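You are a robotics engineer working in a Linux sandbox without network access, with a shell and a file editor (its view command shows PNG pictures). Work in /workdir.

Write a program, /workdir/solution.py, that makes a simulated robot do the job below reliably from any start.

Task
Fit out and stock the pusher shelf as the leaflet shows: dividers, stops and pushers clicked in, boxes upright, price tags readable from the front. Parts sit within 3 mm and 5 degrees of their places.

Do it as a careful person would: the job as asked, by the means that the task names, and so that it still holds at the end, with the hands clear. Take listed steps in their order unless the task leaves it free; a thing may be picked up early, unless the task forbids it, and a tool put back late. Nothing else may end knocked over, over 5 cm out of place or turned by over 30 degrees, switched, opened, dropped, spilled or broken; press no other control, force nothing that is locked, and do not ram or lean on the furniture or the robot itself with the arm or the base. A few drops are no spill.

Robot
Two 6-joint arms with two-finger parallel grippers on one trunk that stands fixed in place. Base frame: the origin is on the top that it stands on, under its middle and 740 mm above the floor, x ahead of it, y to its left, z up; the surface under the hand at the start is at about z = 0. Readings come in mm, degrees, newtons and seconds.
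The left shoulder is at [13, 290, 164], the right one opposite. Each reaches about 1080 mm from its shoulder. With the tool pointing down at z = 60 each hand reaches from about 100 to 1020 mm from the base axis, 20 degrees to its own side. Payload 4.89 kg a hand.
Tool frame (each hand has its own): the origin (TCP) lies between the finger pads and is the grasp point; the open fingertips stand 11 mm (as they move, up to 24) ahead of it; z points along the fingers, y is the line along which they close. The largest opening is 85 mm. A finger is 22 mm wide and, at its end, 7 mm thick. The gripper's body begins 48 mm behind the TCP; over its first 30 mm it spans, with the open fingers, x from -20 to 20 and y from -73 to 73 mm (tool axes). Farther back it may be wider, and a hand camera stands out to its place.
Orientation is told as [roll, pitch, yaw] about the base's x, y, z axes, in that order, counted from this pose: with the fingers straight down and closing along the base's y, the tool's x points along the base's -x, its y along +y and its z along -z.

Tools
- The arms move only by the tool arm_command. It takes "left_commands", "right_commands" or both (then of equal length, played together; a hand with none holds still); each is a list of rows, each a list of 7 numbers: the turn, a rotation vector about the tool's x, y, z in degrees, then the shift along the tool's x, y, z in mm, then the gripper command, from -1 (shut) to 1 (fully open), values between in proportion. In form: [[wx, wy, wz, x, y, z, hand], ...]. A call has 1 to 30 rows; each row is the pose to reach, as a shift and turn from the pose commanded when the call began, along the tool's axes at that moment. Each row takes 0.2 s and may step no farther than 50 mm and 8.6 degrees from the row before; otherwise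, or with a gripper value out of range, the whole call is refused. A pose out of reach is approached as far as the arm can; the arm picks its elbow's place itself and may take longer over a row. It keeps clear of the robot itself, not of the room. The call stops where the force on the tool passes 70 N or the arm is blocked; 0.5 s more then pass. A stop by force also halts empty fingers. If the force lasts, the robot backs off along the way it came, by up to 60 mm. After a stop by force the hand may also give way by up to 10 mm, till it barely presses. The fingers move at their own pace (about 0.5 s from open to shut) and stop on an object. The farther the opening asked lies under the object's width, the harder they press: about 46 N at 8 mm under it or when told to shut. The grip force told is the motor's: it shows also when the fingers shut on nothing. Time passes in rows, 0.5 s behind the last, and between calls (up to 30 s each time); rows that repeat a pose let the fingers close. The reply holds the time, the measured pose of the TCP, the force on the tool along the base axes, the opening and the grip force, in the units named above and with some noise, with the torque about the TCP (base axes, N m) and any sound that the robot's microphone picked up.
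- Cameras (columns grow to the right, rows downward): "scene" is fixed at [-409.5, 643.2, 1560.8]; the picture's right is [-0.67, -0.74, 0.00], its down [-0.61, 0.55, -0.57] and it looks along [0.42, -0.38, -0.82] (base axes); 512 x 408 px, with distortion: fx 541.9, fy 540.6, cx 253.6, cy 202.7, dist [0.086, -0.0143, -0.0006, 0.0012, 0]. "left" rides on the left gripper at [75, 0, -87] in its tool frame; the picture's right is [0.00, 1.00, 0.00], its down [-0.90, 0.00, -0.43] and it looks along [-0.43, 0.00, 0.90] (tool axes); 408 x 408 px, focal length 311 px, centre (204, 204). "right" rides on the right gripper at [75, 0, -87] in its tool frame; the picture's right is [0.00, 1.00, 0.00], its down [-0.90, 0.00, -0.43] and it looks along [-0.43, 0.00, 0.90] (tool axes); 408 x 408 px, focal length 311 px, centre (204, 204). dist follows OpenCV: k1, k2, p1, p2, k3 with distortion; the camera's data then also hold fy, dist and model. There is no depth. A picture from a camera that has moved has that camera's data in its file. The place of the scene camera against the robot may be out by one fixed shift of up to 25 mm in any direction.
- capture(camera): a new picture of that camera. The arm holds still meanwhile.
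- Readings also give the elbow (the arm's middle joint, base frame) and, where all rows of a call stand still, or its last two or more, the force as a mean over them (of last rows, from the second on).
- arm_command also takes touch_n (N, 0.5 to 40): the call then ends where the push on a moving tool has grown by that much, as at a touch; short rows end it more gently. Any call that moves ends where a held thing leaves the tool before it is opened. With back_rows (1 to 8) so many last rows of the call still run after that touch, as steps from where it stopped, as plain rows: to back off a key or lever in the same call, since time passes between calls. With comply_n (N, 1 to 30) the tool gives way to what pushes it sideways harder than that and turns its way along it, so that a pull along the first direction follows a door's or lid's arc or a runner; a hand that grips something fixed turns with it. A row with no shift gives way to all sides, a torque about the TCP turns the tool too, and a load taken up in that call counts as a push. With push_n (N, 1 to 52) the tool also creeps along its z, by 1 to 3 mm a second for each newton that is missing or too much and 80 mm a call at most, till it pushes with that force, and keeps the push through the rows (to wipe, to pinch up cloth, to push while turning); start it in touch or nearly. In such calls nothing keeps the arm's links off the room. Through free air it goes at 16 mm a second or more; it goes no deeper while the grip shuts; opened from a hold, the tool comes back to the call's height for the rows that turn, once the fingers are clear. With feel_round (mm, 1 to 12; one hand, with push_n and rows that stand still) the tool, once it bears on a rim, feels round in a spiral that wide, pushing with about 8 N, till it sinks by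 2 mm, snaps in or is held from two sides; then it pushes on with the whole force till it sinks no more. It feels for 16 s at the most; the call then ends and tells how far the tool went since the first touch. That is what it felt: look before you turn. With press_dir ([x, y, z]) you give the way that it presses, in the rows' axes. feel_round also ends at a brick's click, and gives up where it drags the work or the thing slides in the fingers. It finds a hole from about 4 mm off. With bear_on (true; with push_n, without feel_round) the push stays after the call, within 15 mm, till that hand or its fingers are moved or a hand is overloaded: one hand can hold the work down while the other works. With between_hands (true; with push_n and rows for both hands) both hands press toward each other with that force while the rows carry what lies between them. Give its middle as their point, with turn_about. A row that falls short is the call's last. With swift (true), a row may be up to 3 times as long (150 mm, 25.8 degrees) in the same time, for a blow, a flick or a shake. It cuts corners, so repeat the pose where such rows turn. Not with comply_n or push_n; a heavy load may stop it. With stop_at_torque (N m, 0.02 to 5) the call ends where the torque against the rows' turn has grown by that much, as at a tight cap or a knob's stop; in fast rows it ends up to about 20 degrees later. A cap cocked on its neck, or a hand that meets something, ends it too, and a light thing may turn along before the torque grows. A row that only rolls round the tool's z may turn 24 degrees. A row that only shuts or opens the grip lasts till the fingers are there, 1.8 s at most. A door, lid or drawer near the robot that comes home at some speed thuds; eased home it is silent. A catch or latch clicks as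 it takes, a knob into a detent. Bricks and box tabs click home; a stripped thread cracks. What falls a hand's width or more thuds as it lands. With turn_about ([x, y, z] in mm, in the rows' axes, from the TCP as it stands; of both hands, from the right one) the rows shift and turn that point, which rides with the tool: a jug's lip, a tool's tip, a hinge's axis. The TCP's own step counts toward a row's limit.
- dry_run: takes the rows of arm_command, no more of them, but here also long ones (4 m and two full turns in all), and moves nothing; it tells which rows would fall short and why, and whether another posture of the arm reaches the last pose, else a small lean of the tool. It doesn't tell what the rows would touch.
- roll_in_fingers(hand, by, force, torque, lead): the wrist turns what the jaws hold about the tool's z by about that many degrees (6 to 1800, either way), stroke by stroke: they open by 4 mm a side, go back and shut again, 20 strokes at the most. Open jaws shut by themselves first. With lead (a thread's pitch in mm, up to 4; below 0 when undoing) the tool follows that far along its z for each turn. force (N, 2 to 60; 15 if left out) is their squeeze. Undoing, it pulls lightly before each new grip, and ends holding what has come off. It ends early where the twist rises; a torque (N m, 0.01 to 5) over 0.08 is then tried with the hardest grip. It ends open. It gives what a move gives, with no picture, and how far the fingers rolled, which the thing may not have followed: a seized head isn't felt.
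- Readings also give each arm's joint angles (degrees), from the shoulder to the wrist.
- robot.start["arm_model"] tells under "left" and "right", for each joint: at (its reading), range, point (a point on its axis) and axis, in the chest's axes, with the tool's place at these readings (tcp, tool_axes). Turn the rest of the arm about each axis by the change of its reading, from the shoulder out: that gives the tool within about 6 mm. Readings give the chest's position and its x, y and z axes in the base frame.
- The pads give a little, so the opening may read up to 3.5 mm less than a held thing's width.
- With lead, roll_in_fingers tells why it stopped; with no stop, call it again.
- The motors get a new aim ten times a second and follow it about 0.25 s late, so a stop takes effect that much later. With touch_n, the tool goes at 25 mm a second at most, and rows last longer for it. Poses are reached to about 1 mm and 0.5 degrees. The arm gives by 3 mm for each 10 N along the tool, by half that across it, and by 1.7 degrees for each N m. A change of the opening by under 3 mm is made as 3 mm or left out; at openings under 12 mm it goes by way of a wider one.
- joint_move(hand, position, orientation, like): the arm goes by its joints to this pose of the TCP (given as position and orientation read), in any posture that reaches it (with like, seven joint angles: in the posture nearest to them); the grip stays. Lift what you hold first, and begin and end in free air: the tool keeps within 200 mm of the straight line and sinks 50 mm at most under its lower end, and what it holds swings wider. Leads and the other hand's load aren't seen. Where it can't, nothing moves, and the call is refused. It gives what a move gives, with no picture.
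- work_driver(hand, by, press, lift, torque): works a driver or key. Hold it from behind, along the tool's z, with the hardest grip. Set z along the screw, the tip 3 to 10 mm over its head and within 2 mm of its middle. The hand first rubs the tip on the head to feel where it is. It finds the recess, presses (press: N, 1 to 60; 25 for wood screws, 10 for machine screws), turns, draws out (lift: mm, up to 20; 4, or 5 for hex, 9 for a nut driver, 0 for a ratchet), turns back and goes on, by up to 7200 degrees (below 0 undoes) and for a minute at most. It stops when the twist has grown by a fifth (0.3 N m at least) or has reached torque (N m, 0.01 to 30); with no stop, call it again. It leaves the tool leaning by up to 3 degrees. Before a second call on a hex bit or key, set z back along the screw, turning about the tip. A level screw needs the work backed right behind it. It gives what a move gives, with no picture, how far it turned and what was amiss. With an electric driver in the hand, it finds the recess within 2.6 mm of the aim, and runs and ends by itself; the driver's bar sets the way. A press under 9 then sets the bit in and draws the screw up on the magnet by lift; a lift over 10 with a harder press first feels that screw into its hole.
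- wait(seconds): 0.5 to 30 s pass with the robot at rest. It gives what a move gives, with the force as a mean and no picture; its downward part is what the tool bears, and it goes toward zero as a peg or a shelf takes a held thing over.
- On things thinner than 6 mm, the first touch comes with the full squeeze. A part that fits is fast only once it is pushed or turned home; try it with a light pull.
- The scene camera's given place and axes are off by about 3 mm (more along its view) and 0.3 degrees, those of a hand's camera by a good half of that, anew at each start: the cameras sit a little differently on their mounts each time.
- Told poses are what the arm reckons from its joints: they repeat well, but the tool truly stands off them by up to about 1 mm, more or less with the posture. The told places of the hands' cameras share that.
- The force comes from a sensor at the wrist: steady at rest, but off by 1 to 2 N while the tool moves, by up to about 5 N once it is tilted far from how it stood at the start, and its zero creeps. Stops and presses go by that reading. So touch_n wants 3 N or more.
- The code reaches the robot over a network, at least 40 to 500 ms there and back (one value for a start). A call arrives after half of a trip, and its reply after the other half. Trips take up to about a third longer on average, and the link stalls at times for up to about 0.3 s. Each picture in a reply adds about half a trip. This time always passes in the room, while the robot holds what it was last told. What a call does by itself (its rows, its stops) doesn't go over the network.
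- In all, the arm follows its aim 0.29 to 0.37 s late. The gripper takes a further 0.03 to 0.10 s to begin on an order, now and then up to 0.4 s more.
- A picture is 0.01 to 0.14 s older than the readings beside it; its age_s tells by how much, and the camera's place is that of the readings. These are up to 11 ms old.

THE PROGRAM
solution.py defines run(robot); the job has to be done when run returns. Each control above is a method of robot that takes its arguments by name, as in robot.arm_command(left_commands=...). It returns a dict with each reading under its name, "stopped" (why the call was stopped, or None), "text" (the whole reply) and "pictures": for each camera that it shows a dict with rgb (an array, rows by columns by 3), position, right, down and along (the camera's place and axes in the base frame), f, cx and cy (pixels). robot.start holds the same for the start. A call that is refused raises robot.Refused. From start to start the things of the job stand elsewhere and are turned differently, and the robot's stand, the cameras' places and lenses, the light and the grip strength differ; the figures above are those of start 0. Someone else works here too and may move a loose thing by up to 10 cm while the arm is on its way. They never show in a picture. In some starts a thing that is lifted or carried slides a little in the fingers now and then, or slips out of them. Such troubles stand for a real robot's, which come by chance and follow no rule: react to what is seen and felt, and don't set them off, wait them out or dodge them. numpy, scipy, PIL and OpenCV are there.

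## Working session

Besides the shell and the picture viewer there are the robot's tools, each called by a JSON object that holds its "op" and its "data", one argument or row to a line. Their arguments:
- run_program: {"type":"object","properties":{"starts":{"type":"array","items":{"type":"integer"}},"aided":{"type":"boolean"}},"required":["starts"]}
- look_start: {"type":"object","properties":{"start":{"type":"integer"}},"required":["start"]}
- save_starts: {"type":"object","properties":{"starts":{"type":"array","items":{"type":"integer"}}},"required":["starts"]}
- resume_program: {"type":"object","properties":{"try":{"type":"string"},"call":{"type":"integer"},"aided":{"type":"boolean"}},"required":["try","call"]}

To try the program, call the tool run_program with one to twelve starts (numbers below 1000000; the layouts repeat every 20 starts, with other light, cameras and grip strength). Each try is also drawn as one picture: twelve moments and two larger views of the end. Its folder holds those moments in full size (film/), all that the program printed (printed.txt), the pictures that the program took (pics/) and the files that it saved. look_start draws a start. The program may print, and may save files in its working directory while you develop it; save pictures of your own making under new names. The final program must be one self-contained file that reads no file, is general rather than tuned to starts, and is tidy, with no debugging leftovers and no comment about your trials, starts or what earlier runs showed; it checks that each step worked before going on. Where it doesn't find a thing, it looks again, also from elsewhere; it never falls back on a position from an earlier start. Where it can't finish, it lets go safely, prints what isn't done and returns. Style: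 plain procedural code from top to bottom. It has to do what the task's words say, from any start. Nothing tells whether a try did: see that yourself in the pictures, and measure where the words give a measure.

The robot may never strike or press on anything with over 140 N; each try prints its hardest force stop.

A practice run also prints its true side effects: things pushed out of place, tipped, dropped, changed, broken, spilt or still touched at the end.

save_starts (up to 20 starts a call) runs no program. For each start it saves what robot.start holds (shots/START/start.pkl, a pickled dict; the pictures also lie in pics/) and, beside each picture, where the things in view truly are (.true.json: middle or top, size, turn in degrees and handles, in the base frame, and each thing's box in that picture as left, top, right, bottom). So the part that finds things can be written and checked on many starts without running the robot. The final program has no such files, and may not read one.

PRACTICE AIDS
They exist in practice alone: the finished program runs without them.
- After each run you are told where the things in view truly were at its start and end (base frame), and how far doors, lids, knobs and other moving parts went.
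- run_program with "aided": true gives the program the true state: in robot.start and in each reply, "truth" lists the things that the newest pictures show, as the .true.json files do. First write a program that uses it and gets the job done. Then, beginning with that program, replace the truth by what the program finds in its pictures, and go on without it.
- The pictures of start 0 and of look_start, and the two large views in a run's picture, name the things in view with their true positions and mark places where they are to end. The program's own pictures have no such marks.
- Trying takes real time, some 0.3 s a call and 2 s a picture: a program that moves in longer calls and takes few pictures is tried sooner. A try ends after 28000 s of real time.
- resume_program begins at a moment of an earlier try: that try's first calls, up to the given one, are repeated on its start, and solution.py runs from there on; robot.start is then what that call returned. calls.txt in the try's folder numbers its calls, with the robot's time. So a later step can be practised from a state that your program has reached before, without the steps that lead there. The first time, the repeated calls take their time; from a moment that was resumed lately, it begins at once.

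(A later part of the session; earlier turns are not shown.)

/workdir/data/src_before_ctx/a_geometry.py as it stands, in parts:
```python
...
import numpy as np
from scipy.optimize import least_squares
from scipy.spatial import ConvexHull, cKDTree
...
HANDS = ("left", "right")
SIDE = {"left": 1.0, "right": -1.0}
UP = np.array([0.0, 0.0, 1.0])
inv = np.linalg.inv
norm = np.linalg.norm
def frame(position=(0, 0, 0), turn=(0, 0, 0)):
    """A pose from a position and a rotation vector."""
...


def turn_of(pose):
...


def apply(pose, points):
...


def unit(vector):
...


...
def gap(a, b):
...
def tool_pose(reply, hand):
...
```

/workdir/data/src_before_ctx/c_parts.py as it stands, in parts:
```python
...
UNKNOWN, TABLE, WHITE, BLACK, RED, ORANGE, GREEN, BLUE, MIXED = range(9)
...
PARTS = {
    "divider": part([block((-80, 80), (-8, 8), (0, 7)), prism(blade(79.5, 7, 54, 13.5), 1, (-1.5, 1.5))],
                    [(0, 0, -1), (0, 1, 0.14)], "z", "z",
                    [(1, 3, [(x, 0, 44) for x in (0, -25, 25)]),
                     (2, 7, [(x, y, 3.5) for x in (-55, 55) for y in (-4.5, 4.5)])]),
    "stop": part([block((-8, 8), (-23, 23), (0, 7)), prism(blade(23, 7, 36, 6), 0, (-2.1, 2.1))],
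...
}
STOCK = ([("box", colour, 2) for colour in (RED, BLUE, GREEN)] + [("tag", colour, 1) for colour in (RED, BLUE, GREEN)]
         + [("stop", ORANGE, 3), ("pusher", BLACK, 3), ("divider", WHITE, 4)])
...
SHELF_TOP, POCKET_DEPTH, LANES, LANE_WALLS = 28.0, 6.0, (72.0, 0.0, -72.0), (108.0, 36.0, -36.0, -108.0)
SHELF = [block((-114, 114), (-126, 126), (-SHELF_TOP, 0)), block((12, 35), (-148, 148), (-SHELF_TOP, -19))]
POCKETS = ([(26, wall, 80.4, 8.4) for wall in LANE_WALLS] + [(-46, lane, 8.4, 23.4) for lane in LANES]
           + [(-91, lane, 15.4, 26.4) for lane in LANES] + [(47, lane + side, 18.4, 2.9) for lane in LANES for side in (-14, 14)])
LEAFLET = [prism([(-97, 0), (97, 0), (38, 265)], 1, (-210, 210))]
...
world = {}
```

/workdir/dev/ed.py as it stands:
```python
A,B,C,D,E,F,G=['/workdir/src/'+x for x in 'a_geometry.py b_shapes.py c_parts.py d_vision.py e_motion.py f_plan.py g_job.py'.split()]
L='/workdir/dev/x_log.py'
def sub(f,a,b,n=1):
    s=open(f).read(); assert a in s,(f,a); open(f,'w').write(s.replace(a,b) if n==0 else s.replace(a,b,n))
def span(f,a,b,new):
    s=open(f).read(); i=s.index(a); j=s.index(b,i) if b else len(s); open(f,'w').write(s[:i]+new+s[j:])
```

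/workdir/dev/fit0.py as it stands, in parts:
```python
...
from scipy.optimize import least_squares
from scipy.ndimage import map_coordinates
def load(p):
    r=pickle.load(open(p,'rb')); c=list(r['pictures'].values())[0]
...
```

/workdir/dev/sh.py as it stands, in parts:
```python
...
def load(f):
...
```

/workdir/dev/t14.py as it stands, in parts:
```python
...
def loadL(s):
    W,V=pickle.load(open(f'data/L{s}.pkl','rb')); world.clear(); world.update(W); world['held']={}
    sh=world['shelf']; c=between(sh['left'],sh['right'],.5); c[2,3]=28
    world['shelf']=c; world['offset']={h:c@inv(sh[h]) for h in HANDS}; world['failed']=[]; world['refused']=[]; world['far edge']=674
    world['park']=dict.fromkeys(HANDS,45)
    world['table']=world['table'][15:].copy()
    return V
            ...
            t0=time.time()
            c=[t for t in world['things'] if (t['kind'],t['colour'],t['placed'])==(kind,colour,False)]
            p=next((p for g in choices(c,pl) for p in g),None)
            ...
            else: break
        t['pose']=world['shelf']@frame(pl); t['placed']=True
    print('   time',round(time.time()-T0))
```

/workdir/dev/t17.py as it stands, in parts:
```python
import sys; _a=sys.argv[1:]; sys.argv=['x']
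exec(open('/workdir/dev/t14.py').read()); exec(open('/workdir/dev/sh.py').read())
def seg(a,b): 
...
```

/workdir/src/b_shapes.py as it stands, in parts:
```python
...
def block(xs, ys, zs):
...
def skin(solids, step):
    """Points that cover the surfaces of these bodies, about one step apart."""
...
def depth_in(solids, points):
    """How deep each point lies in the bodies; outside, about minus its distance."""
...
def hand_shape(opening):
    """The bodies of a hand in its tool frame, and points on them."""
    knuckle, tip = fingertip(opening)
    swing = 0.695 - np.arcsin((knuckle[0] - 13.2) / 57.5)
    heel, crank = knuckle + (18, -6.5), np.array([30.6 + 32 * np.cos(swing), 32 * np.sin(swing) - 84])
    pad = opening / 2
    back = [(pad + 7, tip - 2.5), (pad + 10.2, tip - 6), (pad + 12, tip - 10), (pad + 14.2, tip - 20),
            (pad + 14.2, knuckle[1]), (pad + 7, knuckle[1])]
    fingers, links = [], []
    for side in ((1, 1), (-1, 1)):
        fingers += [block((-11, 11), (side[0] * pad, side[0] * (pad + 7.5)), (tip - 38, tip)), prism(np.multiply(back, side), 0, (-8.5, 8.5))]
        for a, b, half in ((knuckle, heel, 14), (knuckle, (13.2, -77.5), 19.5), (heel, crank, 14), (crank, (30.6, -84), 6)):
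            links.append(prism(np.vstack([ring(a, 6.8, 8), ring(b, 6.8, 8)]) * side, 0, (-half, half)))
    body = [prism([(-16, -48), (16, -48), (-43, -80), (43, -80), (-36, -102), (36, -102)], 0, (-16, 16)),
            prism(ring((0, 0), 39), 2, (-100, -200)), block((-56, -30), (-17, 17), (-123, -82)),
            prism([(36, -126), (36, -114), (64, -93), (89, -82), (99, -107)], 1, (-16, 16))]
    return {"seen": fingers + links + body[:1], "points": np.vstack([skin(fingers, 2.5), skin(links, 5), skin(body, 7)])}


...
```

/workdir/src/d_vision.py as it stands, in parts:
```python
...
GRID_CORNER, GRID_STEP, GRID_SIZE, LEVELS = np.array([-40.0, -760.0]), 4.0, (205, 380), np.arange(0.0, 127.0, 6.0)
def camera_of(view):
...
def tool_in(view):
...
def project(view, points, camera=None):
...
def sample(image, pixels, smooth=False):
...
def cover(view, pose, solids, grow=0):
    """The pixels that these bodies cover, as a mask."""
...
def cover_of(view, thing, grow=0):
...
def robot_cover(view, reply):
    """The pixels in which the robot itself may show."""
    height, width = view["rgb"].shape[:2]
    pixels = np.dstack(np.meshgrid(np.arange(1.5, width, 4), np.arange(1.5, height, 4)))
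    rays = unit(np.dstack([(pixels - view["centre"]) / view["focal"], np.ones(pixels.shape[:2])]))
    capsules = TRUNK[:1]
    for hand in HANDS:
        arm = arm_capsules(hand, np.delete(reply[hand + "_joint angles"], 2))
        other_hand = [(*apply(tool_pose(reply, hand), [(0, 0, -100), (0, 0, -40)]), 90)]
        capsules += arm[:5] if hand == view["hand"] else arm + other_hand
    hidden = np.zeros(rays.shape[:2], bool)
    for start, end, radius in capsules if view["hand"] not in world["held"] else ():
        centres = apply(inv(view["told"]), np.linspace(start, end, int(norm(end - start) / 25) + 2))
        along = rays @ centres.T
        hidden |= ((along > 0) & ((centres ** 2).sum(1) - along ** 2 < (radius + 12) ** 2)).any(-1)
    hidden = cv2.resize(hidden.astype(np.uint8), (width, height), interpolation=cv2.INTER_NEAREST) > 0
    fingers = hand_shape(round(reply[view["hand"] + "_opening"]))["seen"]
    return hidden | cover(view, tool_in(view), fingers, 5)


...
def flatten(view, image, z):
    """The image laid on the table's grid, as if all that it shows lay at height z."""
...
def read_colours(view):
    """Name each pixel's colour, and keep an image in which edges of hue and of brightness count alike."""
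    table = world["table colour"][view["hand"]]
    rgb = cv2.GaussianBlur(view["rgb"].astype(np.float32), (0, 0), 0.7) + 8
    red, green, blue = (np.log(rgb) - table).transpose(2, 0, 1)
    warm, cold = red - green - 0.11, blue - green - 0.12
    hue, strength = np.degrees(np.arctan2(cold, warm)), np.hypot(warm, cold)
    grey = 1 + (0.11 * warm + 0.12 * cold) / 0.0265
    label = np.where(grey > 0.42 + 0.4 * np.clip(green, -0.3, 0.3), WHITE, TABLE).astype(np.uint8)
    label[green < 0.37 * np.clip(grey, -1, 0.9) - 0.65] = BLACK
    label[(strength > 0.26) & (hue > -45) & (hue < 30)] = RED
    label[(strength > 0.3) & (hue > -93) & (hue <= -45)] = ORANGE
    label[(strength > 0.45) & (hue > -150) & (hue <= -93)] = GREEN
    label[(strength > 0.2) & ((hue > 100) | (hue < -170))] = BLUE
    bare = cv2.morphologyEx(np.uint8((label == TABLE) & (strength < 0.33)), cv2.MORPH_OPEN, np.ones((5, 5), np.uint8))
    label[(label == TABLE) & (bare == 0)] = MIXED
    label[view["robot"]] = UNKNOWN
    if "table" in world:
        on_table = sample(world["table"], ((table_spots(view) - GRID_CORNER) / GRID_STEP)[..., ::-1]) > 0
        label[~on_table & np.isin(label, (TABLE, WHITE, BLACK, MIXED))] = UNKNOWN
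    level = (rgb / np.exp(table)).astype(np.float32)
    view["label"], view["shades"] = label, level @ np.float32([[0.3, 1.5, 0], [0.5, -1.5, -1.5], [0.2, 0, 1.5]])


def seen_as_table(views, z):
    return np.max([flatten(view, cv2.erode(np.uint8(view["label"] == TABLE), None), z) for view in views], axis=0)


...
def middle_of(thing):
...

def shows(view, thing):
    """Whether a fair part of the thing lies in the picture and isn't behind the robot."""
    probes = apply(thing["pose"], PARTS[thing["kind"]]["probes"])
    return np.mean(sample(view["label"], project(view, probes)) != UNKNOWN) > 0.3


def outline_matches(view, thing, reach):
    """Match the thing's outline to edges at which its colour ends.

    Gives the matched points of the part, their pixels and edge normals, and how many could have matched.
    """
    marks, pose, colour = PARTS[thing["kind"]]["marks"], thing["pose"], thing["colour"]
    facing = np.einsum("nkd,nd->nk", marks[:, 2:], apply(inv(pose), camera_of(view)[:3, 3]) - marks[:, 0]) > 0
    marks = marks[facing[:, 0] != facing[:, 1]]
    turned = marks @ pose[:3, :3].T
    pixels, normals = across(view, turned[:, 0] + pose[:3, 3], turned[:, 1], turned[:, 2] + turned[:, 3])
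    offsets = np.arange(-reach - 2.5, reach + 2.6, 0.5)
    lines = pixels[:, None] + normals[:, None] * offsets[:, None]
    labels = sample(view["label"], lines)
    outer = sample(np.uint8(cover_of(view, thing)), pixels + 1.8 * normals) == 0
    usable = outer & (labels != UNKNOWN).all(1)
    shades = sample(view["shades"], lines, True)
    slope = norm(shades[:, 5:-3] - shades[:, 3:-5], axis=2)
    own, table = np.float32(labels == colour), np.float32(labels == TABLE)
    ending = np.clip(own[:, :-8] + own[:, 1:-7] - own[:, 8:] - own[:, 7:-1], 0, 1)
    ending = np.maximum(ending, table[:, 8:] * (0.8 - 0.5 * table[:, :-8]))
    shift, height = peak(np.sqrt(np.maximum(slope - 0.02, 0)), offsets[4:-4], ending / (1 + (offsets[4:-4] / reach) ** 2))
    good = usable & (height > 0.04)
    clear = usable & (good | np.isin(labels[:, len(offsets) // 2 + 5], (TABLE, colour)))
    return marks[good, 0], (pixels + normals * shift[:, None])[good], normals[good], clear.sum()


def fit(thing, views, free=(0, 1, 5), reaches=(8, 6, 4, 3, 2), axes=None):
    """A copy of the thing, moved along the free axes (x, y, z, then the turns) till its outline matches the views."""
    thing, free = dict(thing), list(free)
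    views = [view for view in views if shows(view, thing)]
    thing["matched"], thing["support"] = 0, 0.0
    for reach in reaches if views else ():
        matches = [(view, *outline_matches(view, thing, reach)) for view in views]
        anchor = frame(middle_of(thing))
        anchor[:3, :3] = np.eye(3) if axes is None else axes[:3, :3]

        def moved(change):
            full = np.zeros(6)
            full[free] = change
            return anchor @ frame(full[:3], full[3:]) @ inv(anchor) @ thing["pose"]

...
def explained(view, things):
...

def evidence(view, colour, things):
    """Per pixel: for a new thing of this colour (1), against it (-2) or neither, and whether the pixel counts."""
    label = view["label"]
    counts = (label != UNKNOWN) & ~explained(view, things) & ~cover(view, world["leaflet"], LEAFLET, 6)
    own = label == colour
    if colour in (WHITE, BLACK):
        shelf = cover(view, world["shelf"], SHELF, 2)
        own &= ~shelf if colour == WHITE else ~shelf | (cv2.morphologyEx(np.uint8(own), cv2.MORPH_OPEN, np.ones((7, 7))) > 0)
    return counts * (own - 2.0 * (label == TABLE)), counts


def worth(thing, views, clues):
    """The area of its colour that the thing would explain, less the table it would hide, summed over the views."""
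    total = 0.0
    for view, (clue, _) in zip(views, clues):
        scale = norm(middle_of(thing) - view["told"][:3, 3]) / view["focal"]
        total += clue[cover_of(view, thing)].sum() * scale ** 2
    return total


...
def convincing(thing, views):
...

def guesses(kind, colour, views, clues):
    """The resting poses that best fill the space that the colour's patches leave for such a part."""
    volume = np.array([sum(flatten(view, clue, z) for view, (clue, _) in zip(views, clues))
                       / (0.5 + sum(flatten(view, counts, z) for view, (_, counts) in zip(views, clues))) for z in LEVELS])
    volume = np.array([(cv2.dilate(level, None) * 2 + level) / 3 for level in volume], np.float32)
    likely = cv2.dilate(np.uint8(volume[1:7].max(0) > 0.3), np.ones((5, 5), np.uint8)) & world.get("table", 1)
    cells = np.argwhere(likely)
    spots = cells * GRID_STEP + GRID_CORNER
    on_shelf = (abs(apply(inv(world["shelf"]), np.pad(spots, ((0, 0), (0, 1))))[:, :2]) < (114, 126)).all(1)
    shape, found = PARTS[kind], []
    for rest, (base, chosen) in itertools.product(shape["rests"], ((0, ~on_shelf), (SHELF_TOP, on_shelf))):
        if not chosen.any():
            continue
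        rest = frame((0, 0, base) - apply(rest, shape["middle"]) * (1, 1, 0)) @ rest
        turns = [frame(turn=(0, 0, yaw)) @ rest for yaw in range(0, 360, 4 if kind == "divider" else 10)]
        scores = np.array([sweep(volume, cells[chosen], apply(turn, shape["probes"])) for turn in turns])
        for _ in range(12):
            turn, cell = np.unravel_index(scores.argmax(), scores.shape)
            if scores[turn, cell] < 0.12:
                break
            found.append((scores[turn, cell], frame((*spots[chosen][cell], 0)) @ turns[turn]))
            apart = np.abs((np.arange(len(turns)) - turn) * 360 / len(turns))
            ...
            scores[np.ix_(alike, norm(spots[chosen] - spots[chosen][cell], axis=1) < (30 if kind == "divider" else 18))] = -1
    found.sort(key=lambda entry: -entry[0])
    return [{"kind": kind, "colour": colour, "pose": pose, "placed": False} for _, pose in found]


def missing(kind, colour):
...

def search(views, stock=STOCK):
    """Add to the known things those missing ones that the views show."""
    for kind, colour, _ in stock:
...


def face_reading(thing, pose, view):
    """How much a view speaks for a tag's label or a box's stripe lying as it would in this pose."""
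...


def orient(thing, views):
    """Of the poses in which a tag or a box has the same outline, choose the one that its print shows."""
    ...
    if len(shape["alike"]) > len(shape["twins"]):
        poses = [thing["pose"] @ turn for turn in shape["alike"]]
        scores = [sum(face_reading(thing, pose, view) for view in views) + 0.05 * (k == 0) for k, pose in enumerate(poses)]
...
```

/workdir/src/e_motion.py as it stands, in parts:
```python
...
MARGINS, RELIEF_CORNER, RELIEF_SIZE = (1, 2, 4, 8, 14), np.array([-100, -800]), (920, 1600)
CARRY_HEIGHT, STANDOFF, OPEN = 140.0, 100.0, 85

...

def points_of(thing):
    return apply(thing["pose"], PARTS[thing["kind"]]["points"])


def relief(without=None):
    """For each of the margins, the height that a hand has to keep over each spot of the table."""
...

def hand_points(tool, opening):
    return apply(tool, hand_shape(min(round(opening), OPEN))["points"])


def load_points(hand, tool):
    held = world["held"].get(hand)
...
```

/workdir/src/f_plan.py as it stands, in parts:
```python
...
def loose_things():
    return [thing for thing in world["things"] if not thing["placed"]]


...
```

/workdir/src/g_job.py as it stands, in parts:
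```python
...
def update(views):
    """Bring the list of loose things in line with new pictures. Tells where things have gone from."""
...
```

```bash
cd /workdir; python3 - <<'EOF'
exec(open('/workdir/dev/ed.py').read())
# ---- vision
sub(D,'''        other_hand = [(*apply(tool_pose(reply, hand), [(0, 0, -100), (0, 0, -40)]), 90)]
        capsules += arm[:5] if hand == view["hand"] else arm + other_hand
''','''        capsules += arm[:5] if hand == view["hand"] else arm
''')
sub(D,'''    fingers = hand_shape(round(reply[view["hand"] + "_opening"]))["seen"]
    return hidden | cover(view, tool_in(view), fingers, 5)
''','''    for hand in HANDS:
        tool, shape = world["offset"][hand] @ tool_pose(reply, hand), hand_shape(round(reply[hand + "_opening"]))
        if hand == view["hand"]:
            hidden |= cover(view, tool, shape["seen"], 5)
        elif apply(inv(camera_of(view)), hand_points(tool, OPEN))[:, 2].min() > 20:
            hidden |= cover(view, tool, shape["solids"], 4)
    return hidden
''')
sub(B,'''    return {"seen": fingers + links + body[:1], "points": np.vstack([skin(fingers, 2.5), skin(links, 5), skin(body, 7)])}
''','''    return {"seen": fingers + links + body[:1], "solids": fingers + links + body,
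            "points": np.vstack([skin(fingers, 2.5), skin(links, 5), skin(body, 7)])}


def hand_points(tool, opening):
    return apply(tool, hand_shape(min(round(opening), OPEN))["points"])
''')
sub(E,'''def hand_points(tool, opening):
    return apply(tool, hand_shape(min(round(opening), OPEN))["points"])


''','')
sub(E,'CARRY_HEIGHT, STANDOFF, OPEN = 140.0, 100.0, 85','CARRY_HEIGHT, SLIDE, STANDOFF = 140.0, 24.0, 100.0')
sub(A,'''UP = np.array''','''OPEN = 85
UP = np.array''')
sub(D,'''    level = (rgb / np.exp(table)).astype(np.float32)
    view["label"], view["shades"] = label, level @ np.float32([[0.3, 1.5, 0], [0.5, -1.5, -1.5], [0.2, 0, 1.5]])
''','''    level = (rgb / np.exp(table)).astype(np.float32)
    view["label"], view["shades"] = label, level @ np.float32([[0.3, 1.5, 0], [0.5, -1.5, -1.5], [0.2, 0, 1.5]])
    shelf, light = cover(view, world["shelf"], SHELF), view["shades"][..., 0]
    if np.sum(shelf & (label == WHITE)) > 500:
        tone = np.percentile(light[shelf & (label == WHITE)], 40)
        label[shelf & np.isin(label, (WHITE, BLACK)) & (light > 0.45 * tone) & (light < 1.2 * tone)] = MIXED
''')
sub(D,'''    """Name each pixel's colour, and keep an image in which edges of hue and of brightness count alike."""''',
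'''    """Name each pixel's colour, and keep an image in which edges of hue and of brightness count alike.

    The shelf's own grey counts neither as white nor as black.
    """''')
sub(D,'def outline_matches(view, thing, reach):','def outline_matches(view, thing, reach, beside):')
sub(D,'''    """Match the thing's outline to edges at which its colour ends.
''','''    """Match the thing's outline to edges at which its colour ends, but not in the mask of like things beside it.
''')
sub(D,'''    outer = sample(np.uint8(cover_of(view, thing)), pixels + 1.8 * normals) == 0''','''    outer = sample(np.uint8(cover_of(view, thing) | beside), pixels + 1.8 * normals) == 0''')
sub(D,'''    thing, free = dict(thing), list(free)
    views = [view for view in views if shows(view, thing)]
''','''    like = [other for other in world["things"] if other["place"] and other["colour"] == thing["colour"] and other is not thing]
    thing, free = dict(thing), list(free)
    views = [(view, explained(view, like)) for view in views if shows(view, thing)]
''')
sub(D,'[(view, *outline_matches(view, thing, reach)) for view in views]','[(view, *outline_matches(view, thing, reach, beside)) for view, beside in views]')
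span(D,'def evidence(','def worth(','''def evidence(view, colour):
    """Per pixel: for a new thing of this colour (1), against it (-2) or neither, and whether the pixel counts."""
    label, things = view["label"], world["things"]
    own = (label == colour) & ~explained(view, [thing for thing in things if thing["colour"] == colour or not thing["place"]])
    if colour in (WHITE, BLACK):
        bare = [block((x - a, x + a), (y - b, y + b), (-POCKET_DEPTH, 0)) for x, y, a, b in POCKETS] + SHELF[1:] * (colour == WHITE)
        own &= ~cover(view, world["shelf"], bare, 1)
    counts = (own | (label != UNKNOWN) & ~explained(view, things)) & ~cover(view, world["leaflet"], LEAFLET, 6)
    return counts * (own - 2.0 * (label == TABLE)), counts


''')
span(D,'def guesses(','    likely =','''def colour_volume(views, clues):
    """For each level over the table's grid, how much the views agree that the colour may be there."""
    volume = np.array([sum(flatten(view, clue, z) for view, (clue, _) in zip(views, clues))
                       / (0.5 + sum(flatten(view, counts, z) for view, (_, counts) in zip(views, clues))) for z in LEVELS])
    return np.array([(cv2.dilate(level, None) * 2 + level) / 3 for level in volume], np.float32)


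def resting_poses(kind, volume):
    """The resting poses in which such a part best fills the volume, the best first."""
''')
sub(D,'''    found.sort(key=lambda entry: -entry[0])
    return [{"kind": kind, "colour": colour, "pose": pose, "placed": False} for _, pose in found]
''','''    return [pose for _, pose in sorted(found, key=lambda entry: -entry[0])]


def leaning_poses(kind, volume):
    """Poses of any attitude in which such a part best fills the volume, by climbing from random ones."""
    shape, random = PARTS[kind], np.random.default_rng(0)
    probes, corner, step = shape["probes"] - shape["middle"], (*GRID_CORNER, 0), (GRID_STEP, GRID_STEP, LEVELS[1])
    volume = volume.transpose(1, 2, 0)
    cells = np.argwhere((volume > max(0.25, 0.6 * volume.max())) & (world["table"][..., None] > 0))
    if not len(cells):
        return []

    def scores(middles, turns):
        points = middles[:, None] + probes @ turns.as_matrix().transpose(0, 2, 1)
        return map_coordinates(volume, ((points - corner) / step).T, order=1, cval=-0.3).mean(0)

    middles, turns = random.choice(cells, 30000) * step + corner, Rotation.random(30000, random_state=0)
    found = []
    for seed in np.argsort(-scores(middles, turns))[:60]:
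        middle, turn = middles[seed], turns[int(seed)]
        for spread in (6, 5, 4, 3, 2, 2, 1):
            steps = np.vstack([np.zeros(6), random.normal(0, spread, (80, 6))])
            near = middle + steps[:, :3], Rotation.from_rotvec(steps[:, 3:] / 25) * turn
            values = scores(*near)
            middle, turn = near[0][values.argmax()], near[1][int(values.argmax())]
        found.append((values.max(), frame(middle, turn.as_rotvec(degrees=True))))
    poses = []
    for _, pose in sorted(found, key=lambda entry: -entry[0]):
        if all(max(np.divide(gap(pose, other), (10, 15))) > 1 for other in poses):
            poses.append(pose)
    flips = [pose @ frame(turn=180 * axis) for pose in poses[:3] for axis in np.eye(3) if len(shape["alike"]) < 4]
    return [pose @ frame(-shape["middle"]) for pose in poses[:14] + flips]
''')
span(D,'def search(','def face_reading(','''def candidates(kind, colour, views, clues, any_pose):
    """The convincing fits of such a part to the views: resting ones, and with any_pose also leaning ones."""
    volume = colour_volume(views, clues)
    new = {"kind": kind, "colour": colour, "place": None}
    fitted = [fit({**new, "pose": pose}, views) for pose in resting_poses(kind, volume)[:10 + 8 * missing(kind, colour)]]
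    if any_pose:
        poses = [thing["pose"] for thing in sorted(fitted, key=lambda thing: -thing["matched"])[:4]] + leaning_poses(kind, volume)
        leaning = [fit({**new, "pose": pose, "leaning": True}, views, range(6), (10, 8, 6, 5, 4, 3, 2)) for pose in poses]
        fitted += [thing for thing in leaning if points_of(thing)[:, 2].min() > -3]
    return [thing for thing in fitted if convincing(thing, views)]


def search(views, stock=STOCK, any_pose=False):
    """Add to the known things those missing ones that the views show."""
    for kind, colour, _ in stock:
        wanted = None
        while 0 < missing(kind, colour) != wanted:
            wanted = missing(kind, colour)
            clues = [evidence(view, colour) for view in views]
            fitted = [(thing, worth(thing, views, clues)) for thing in candidates(kind, colour, views, clues, any_pose)]
            fitted.sort(key=lambda entry: -entry[1] * entry[0]["support"] ** 2 * (0.85 if entry[0].get("leaning") else 1))
            for thing, value in fitted:
                if missing(kind, colour) and worth(thing, views, clues) > max(0.6 * value, 100):
                    world["things"].append(thing)
                    clues = [evidence(view, colour) for view in views]


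def face_points(thing, xs, ys, z):
    return apply(thing["pose"], np.dstack([*np.meshgrid(xs, ys, indexing="ij"), np.full((len(xs), len(ys)), z)]))


def in_plain_view(view, thing, points):
    """Whether these points of the thing lie in the picture, behind neither the robot nor another thing."""
    camera, points = camera_of(view)[:3, 3], points[::4, ::4].reshape(-1, 3)
    rays = points[:, None] + unit(camera - points)[:, None] * np.arange(4, 160, 2.5)[:, None]
    near = [other for other in world["things"] if other is not thing and norm(middle_of(other) - middle_of(thing)) < 180]
    return ((sample(view["label"], project(view, points)) != UNKNOWN).all()
            and all(depth_in(PARTS[other["kind"]]["solids"], apply(inv(other["pose"]), rays)).max() < 0 for other in near))


''')
span(D,'def face_reading(','def orient(','''def face_reading(thing, turn, view):
    """How much a view speaks for a tag's label or a box's stripe lying as it would after this turn."""
    tag, turned = thing["kind"] == "tag", {**thing, "pose": thing["pose"] @ turn}
    xs, ys = np.arange(-9.5, 9.6, 0.5) * (1 if tag else 0.15), np.arange(-20.0, 20.1, 0.5)
    score = 0.0
    for z, sign in ((2 * PARTS[thing["kind"]]["middle"][2], 1), (0, -1)):
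        points = face_points(turned, xs, ys, z)
        sight = camera_of(view)[:3, 3] - points.mean((0, 1))
        facing = sign * unit(sight) @ turned["pose"][:3, 2]
        if facing < 0.2 or not in_plain_view(view, thing, points):
            continue
        weight, pixels = facing * (200 / norm(sight)) ** 2, project(view, points)
        pale = np.mean(sample(view["label"], pixels) != thing["colour"])
        score += weight * sign * (2 * pale - 1)
        if tag and sign > 0 and pale > 0.6:
            light = sample(view["shades"][..., 0], pixels, True)
            ink = np.clip(1 - light / np.percentile(light, 90), 0, 1) ** 2 + 1e-6
            name_line, price = (np.average(xs, weights=ink[:, columns].sum(1)) for columns in (abs(ys) > 13, abs(ys) < 11))
            score += weight * np.clip((name_line - price) / 6, -1, 1)
    return score


''')
span(D,'        poses = [thing["pose"] @ turn for turn in shape["alike"]]',None,'''        scores = [sum(face_reading(thing, turn, view) for view in views) + 0.05 * (k == 0) for k, turn in enumerate(shape["alike"])]
        thing["pose"] = thing["pose"] @ shape["alike"][np.argmax(scores)]


def print_offset(thing, view):
    """By how much (x, y, turn) the stripe on a box or the label on a tag lies off the thing's pose; None if it isn't there."""
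    xs, ys = np.arange(-22, 22.1, 0.25), np.arange(-36, 36.1, 0.25)
    pixels = project(view, face_points(thing, xs, ys, 2 * PARTS[thing["kind"]]["middle"][2]))
    pale = sample(np.float32(view["label"] != thing["colour"]), pixels, True) > 0.5
    count, patches, stats, _ = cv2.connectedComponentsWithStats(np.uint8(pale), connectivity=4)
    for patch in range(1, count):
        rows, columns = np.nonzero(patches == patch)
        points = np.column_stack([xs[rows], ys[columns]])
        if len(points) > 1000 and (abs(points).max(0) < (xs[-1], ys[-1])).all():
            spreads, axes = np.linalg.eigh(np.cov(points.T))
            if (abs(np.sqrt(12 * spreads) - PRINT_SIZE[thing["kind"]]) < 4.5).all() and abs(points[:, 0].mean()) < 12:
                return *points.mean(0), np.degrees(np.arctan(-axes[0, 1] / axes[1, 1]))
    return None


def pose_by_print(thing, views):
    """The pose of an upright tag or box by the print on its top, or None unless most of the views that face it show that print."""
    middle = PARTS[thing["kind"]]["middle"]
    top = face_points(thing, np.linspace(-11, 11, 9), np.linspace(-25, 25, 21), 2 * middle[2])
    offsets = [print_offset(thing, view) for view in views
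               if unit(camera_of(view)[:3, 3] - top[4, 10])[2] > 0.7 and in_plain_view(view, thing, top)]
    read = [offset for offset in offsets if offset is not None]
    if 2 * len(read) <= len(offsets):
        return None
    x, y, turn = np.mean(read, axis=0)
    return thing["pose"] @ frame((x, y, 0), (0, 0, turn))
''')
sub(D,'''def shows(view, thing):''','''def points_of(thing):
    return apply(thing["pose"], PARTS[thing["kind"]]["points"])


def shows(view, thing):''')
sub(E,'''def points_of(thing):
    return apply(thing["pose"], PARTS[thing["kind"]]["points"])


''','')
sub(C,'''STOCK = (''','''PRINT_SIZE = {"tag": (22, 44), "box": (6, 48)}
STOCK = (''')
sub(A,'from scipy.optimize','from scipy.ndimage import map_coordinates\nfrom scipy.optimize')
sub(F,'if not thing["placed"]]','if not thing["place"]]')
sub('/workdir/dev/sh.py','''world.update(W)
''','''world.update(W)
    world.setdefault('far edge',674)
    for t in world['things']+[x for x in e if isinstance(x,dict) and 'kind' in x]:
        if 'place' not in t: t['place']=t['placed'] and (1,)
''')
sub('/workdir/dev/t14.py',"    world['park']","    for t in world['things']: t['place']=None\n    world['park']")
sub('/workdir/dev/t14.py',"(t['kind'],t['colour'],t['placed'])==(kind,colour,False)","(t['kind'],t['colour'],t['place'])==(kind,colour,None)")
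sub('/workdir/dev/t14.py',"t['placed']=True","t['place']=pl")
EOF
cat > dev/t24.py <<'EOF'
import sys; _a=sys.argv[1:]; sys.argv=['x']
exec(open('/workdir/dev/lib.py').read()); exec(open('/workdir/dev/sh.py').read())
import re
_cov=np.cov; last=[None]
def cov(x): r=_cov(x); last[0]=np.sqrt(12*np.linalg.eigvalsh(r)).round(1); return r
np.cov=cov
for want in ('tag','box'):
  for d in sorted(glob.glob('/workdir/runs/015_start*')):
    out=[]
    for l in open(d+'/log.txt'):
        m=re.search(r'take \w+>\w+ \w+ (\w+) ',l)
        if m: kind=m[1]
        m=re.search(r'confirm \w+ \[(.*?)\] \[(.*?)\] (\d+) ([\d.]+) (\d+) TRUE \[(.*?)\] yaw (-?\d+)',l)
        if m and kind==want:
            h,v,t=load(f'{d}/{int(m[5]):03d}_confirm.pkl'); t=min(world['things'],key=lambda o:gap(o['pose'],t['pose'])[0]); last[0]=None
            p=pose_by_print(t,[v]); T=[int(float(x)) for x in m[6].split()]
            o=None if p is None else inv(t['pose'])@p
            out.append(f"#{m[5]} "+('None' if p is None else f"{o[0,3]:.1f},{o[1,3]:.1f},{turn_of(o)[2]:.1f}")+f" T{T[0]},{T[1]},{int(m[7])} {last[0]}")
    if out: print(want,d[-2:],' | '.join(out))
EOF
export OMP_NUM_THREADS=1 OPENBLAS_NUM_THREADS=1; python3 dev/t24.py
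```

```text
tag t0 #17 0.1,0.2,0.4 T0,1,0 [22.9 44.5] | #20 -0.7,0.4,0.7 T0,0,0 [22.3 44.2] | #23 -0.1,-0.0,0.2 T0,0,0 [23.4 45.5]
tag t1 #16 -0.4,0.5,-0.0 T-1,1,0 [22.2 44.2] | #19 0.2,-0.6,0.4 T0,1,0 [22.4 44.8] | #22 -0.3,-0.2,0.1 T-1,1,0 [23.7 45.6]
tag 13 #16 0.1,-0.2,-0.1 T1,0,0 [22.1 43.9] | #19 -0.5,0.6,0.5 T0,1,0 [22.6 44.4] | #22 -0.5,0.0,-0.5 T0,1,0 [23.4 45.4]
tag 16 #16 0.4,-0.3,-1.0 T0,-1,0 [22. 44.] | #19 0.3,-0.6,-0.2 T0,-1,0 [22.7 44.9] | #22 -0.4,-0.3,0.0 T0,-1,0 [23.9 45.2]
tag 19 #20 0.1,0.1,-1.3 T0,1,0 [21.8 44.1] | #23 -0.9,0.0,0.0 T0,0,0 [22.4 44.5] | #26 0.4,-0.3,-0.4 T1,0,0 [23.3 45.7]
tag t3 #16 0.5,-0.3,0.4 T0,0,1 [22.2 44.1] | #19 0.0,-1.0,0.5 T1,0,0 [22.4 44.4] | #22 0.9,-0.5,-0.2 T0,1,0 [23.4 45. ]
tag t5 #19 -0.3,-0.1,0.8 T0,0,1 [22.1 44.4] | #22 -0.0,0.2,0.1 T0,0,0 [22.1 44.6] | #25 0.5,1.0,0.2 T0,0,0 [23.4 45.5]
tag t7 #18 0.5,-0.3,-0.4 T0,0,0 [22.1 44.1] | #21 0.3,-0.6,0.4 T0,0,0 [22.6 44.5] | #24 -0.7,0.8,0.3 T0,1,0 [24.  45.5]
box t0 #35 None T1,0,1 None | #38 -0.7,0.5,-0.4 T-1,0,0 [ 5.  49.2] | #42 -0.9,-0.0,-0.1 T-1,0,0 [ 5.5 50.5] | #45 0.1,0.8,-0.0 T0,1,0 [ 4.9 49.6] | #48 0.7,0.3,0.2 T0,0,0 [ 5.2 49.3] | #52 -0.3,-0.9,-0.1 T0,-1,0 [ 5.4 50.8]
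box t1 #34 -0.2,1.1,-0.1 T0,1,0 [ 5.4 48.6] | #38 1.0,-0.5,0.4 T0,-1,0 [ 5.  49.1] | #41 None T0,-1,0 None | #44 0.3,-1.8,0.2 T1,0,0 [ 6.2 51. ] | #47 1.4,0.6,-0.4 T1,0,0 [ 5.2 49.6] | #50 None T1,-1,0 None
box 13 #36 -0.5,1.2,0.3 T0,1,0 [ 5.  49.3] | #39 -0.0,0.4,0.2 T0,1,0 [ 5.1 49.2] | #42 -0.6,0.2,0.3 T0,1,0 [ 5.8 49.4]
box 16 #37 -0.3,-1.3,0.0 T0,0,0 [ 5.6 50.7] | #40 0.3,-0.1,-0.1 T1,0,0 [ 5.1 48.9] | #43 None T0,1,0 None | #46 None T0,-2,0 None | #49 -0.0,-0.3,-0.1 T0,0,0 [ 5.2 49.5] | #52 None T-1,0,0 None
box 19 #38 None T0,-1,1 None | #41 -0.9,0.4,-0.0 T-1,0,0 [ 4.9 48.8] | #44 -0.8,0.4,-0.2 T0,0,0 [ 5.5 50.7] | #47 0.2,0.4,-0.5 T0,-1,0 [ 6.1 50. ] | #50 -0.3,0.3,-0.3 T0,1,0 [ 5.3 50.2] | #53 None T-1,0,0 None
box t3 #38 -0.2,0.6,0.2 T1,1,0 [ 5.1 48.6] | #41 0.1,1.3,0.1 T1,1,0 [ 4.9 48.5] | #44 -0.2,0.6,-0.3 T0,1,0 [ 5.3 50.4] | #47 None T0,0,0 None | #50 0.7,0.8,-0.1 T2,1,0 [ 5.1 49.7] | #53 -0.2,-1.1,0.4 T0,-1,0 [ 5.5 50.9]
box t7 #40 -0.7,-0.2,-0.1 T0,0,0 [ 5.1 49.1] | #43 0.4,0.1,0.2 T0,0,0 [ 4.5 49.2] | #46 0.0,0.1,-0.2 T1,0,0 [ 5.3 50.3] | #49 -0.1,-0.1,0.1 T1,0,0 [ 5.4 49.4] | #52 0.2,-0.5,-0.0 T0,0,0 [ 5.2 49.1] | #55 0.4,0.9,-0.1 T1,1,0 [ 5.8 49.8]
```

```bash
cd /workdir; export OMP_NUM_THREADS=1; python3 dev/sh.py 015_start0 35 015_start1:41 015_start16:43 015_start3:47
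```

```text
(no output)
```

View /workdir/view/a.png

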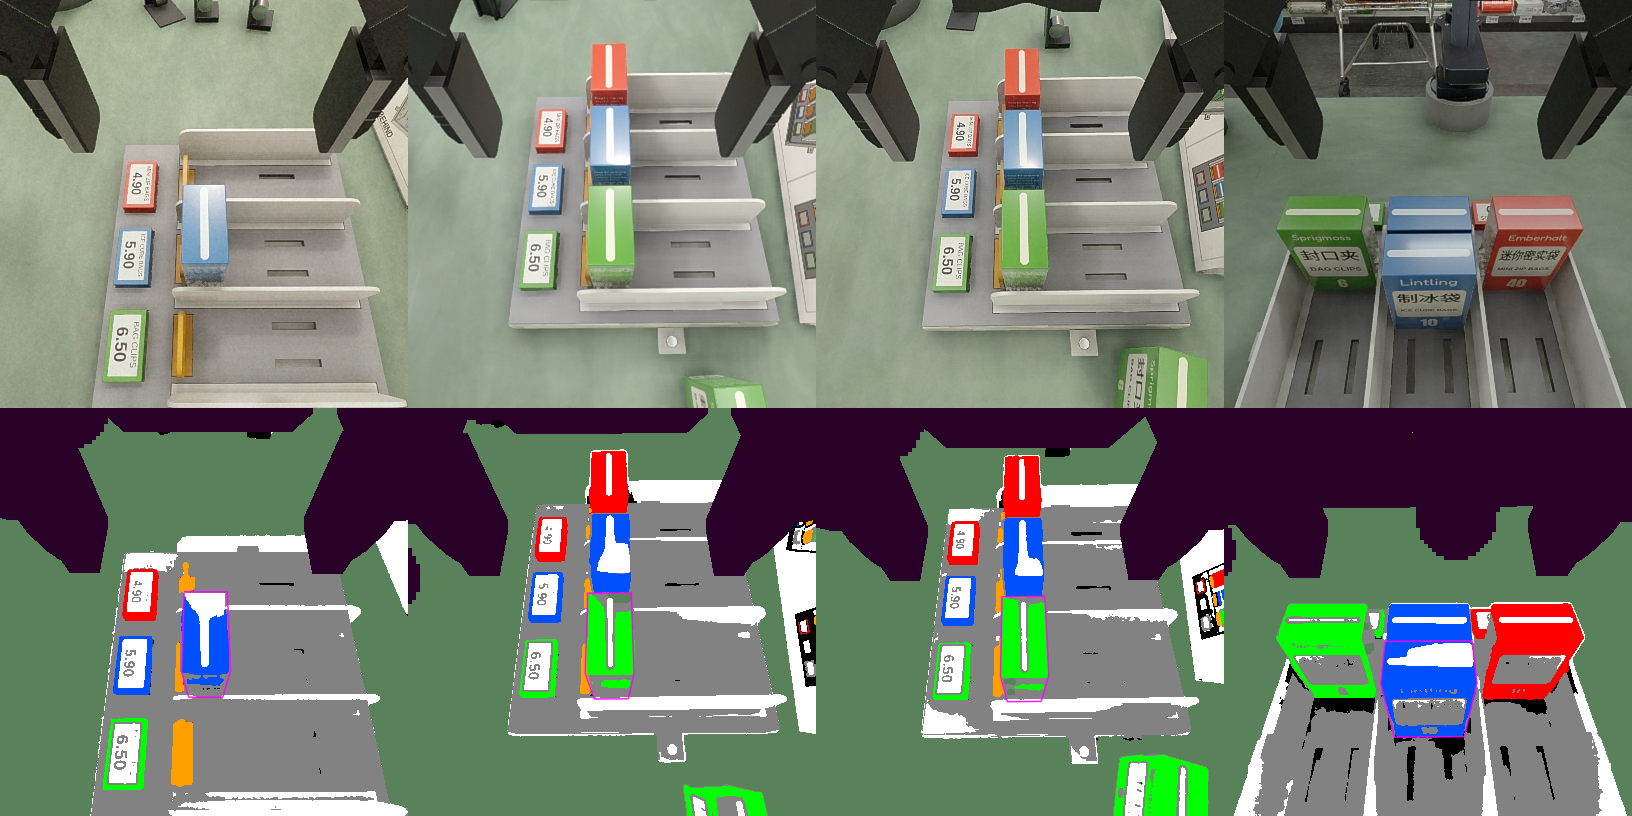

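```bash
cd /workdir; python3 - <<'EOF'
exec(open('/workdir/dev/ed.py').read())
sub(D,'''    pale = sample(np.float32(view["label"] != thing["colour"]), pixels, True) > 0.5
''','''    pale = sample(np.float32(view["label"] != thing["colour"]), pixels, True) > 0.5
    if thing["kind"] == "box":
        white = sample(np.float32(view["rgb"].min(2)), pixels, True)
        beside = np.maximum(np.roll(white, 22, 0), np.roll(white, -22, 0))
        pale = white - beside > 4 + 0.35 * np.maximum(np.percentile(white[:, 100:-100], 93) - beside, 0)
''')
sub(C,'"box": (6, 48)','"box": (5, 49)')
sub(C,'"tag": (22, 44)','"tag": (22.5, 44.5)')
EOF
export OMP_NUM_THREADS=1 OPENBLAS_NUM_THREADS=1; python3 dev/t24.py | grep ^box
```

```text
box t0 #35 1.0,0.2,0.7 T1,0,1 [ 5.3 50. ] | #38 -0.8,0.4,-0.2 T-1,0,0 [ 5.2 50.2] | #42 -0.9,0.2,0.2 T-1,0,0 [ 5.3 50.1] | #45 0.2,0.8,0.0 T0,1,0 [ 5.1 50.2] | #48 0.7,0.4,0.2 T0,0,0 [ 5.3 50.1] | #52 -0.2,-0.3,0.0 T0,-1,0 [ 5.3 50.1]
box t1 #34 -0.2,0.3,0.1 T0,1,0 [ 5.2 50.4] | #38 0.9,-0.5,0.3 T0,-1,0 [ 5.2 50.5] | #41 -0.4,0.3,0.3 T0,-1,0 [ 5.2 50.3] | #44 0.5,-1.7,0.1 T1,0,0 [ 5.2 50. ] | #47 1.5,0.7,0.0 T1,0,0 [ 5.2 50.3] | #50 0.5,-2.1,-0.5 T1,-1,0 [ 5.1 50.1]
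box 13 #36 -0.5,0.8,0.1 T0,1,0 [ 5.3 50.6] | #39 -0.0,0.7,0.0 T0,1,0 [ 5.2 50.5] | #42 -0.5,0.7,0.2 T0,1,0 [ 5.3 50.6]
box 16 #37 -0.2,0.3,0.3 T0,0,0 [ 5.3 50. ] | #40 0.3,0.3,-0.2 T1,0,0 [ 5.2 50.3] | #43 0.0,0.9,0.1 T0,1,0 [ 5.2 50. ] | #46 -0.6,-1.1,0.2 T0,-2,0 [ 5.3 50.1] | #49 -0.0,-0.3,-0.0 T0,0,0 [ 5.2 49.8] | #52 -1.2,-0.4,0.1 T-1,0,0 [ 5.2 49.9]
box 19 #38 0.2,-1.5,0.6 T0,-1,1 [ 5.3 50.2] | #41 -0.9,0.0,0.1 T-1,0,0 [ 5.2 50.5] | #44 -0.8,0.3,-0.1 T0,0,0 [ 5.3 50.2] | #47 0.0,-0.2,-0.1 T0,-1,0 [ 5.2 50.1] | #50 -0.4,0.7,-0.5 T0,1,0 [ 5.1 50. ] | #53 0.1,0.0,-0.3 T-1,0,0 [ 5.2 49.8]
box t3 #38 -0.2,0.6,-0.2 T1,1,0 [ 5.2 50.3] | #41 0.1,1.0,-0.3 T1,1,0 [ 5.2 50.3] | #44 -0.2,0.5,-0.2 T0,1,0 [ 5.2 50.3] | #47 -0.2,-0.1,0.5 T0,0,0 [ 5.1 49.7] | #50 0.7,0.6,-0.2 T2,1,0 [ 5.2 50.1] | #53 -0.3,-0.7,-0.3 T0,-1,0 [ 5.2 50.2]
box t7 #40 -0.7,-0.1,0.1 T0,0,0 [ 5.2 50.3] | #43 0.5,-0.4,-0.1 T0,0,0 [ 5.3 50.4] | #46 0.0,-0.0,-0.1 T1,0,0 [ 5.2 50.4] | #49 0.0,-0.1,0.0 T1,0,0 [ 5.2 49.9] | #52 0.2,-0.6,0.0 T0,0,0 [ 5.2 50.1] | #55 0.4,0.3,-0.7 T1,1,0 [ 5.2 50.1]
```

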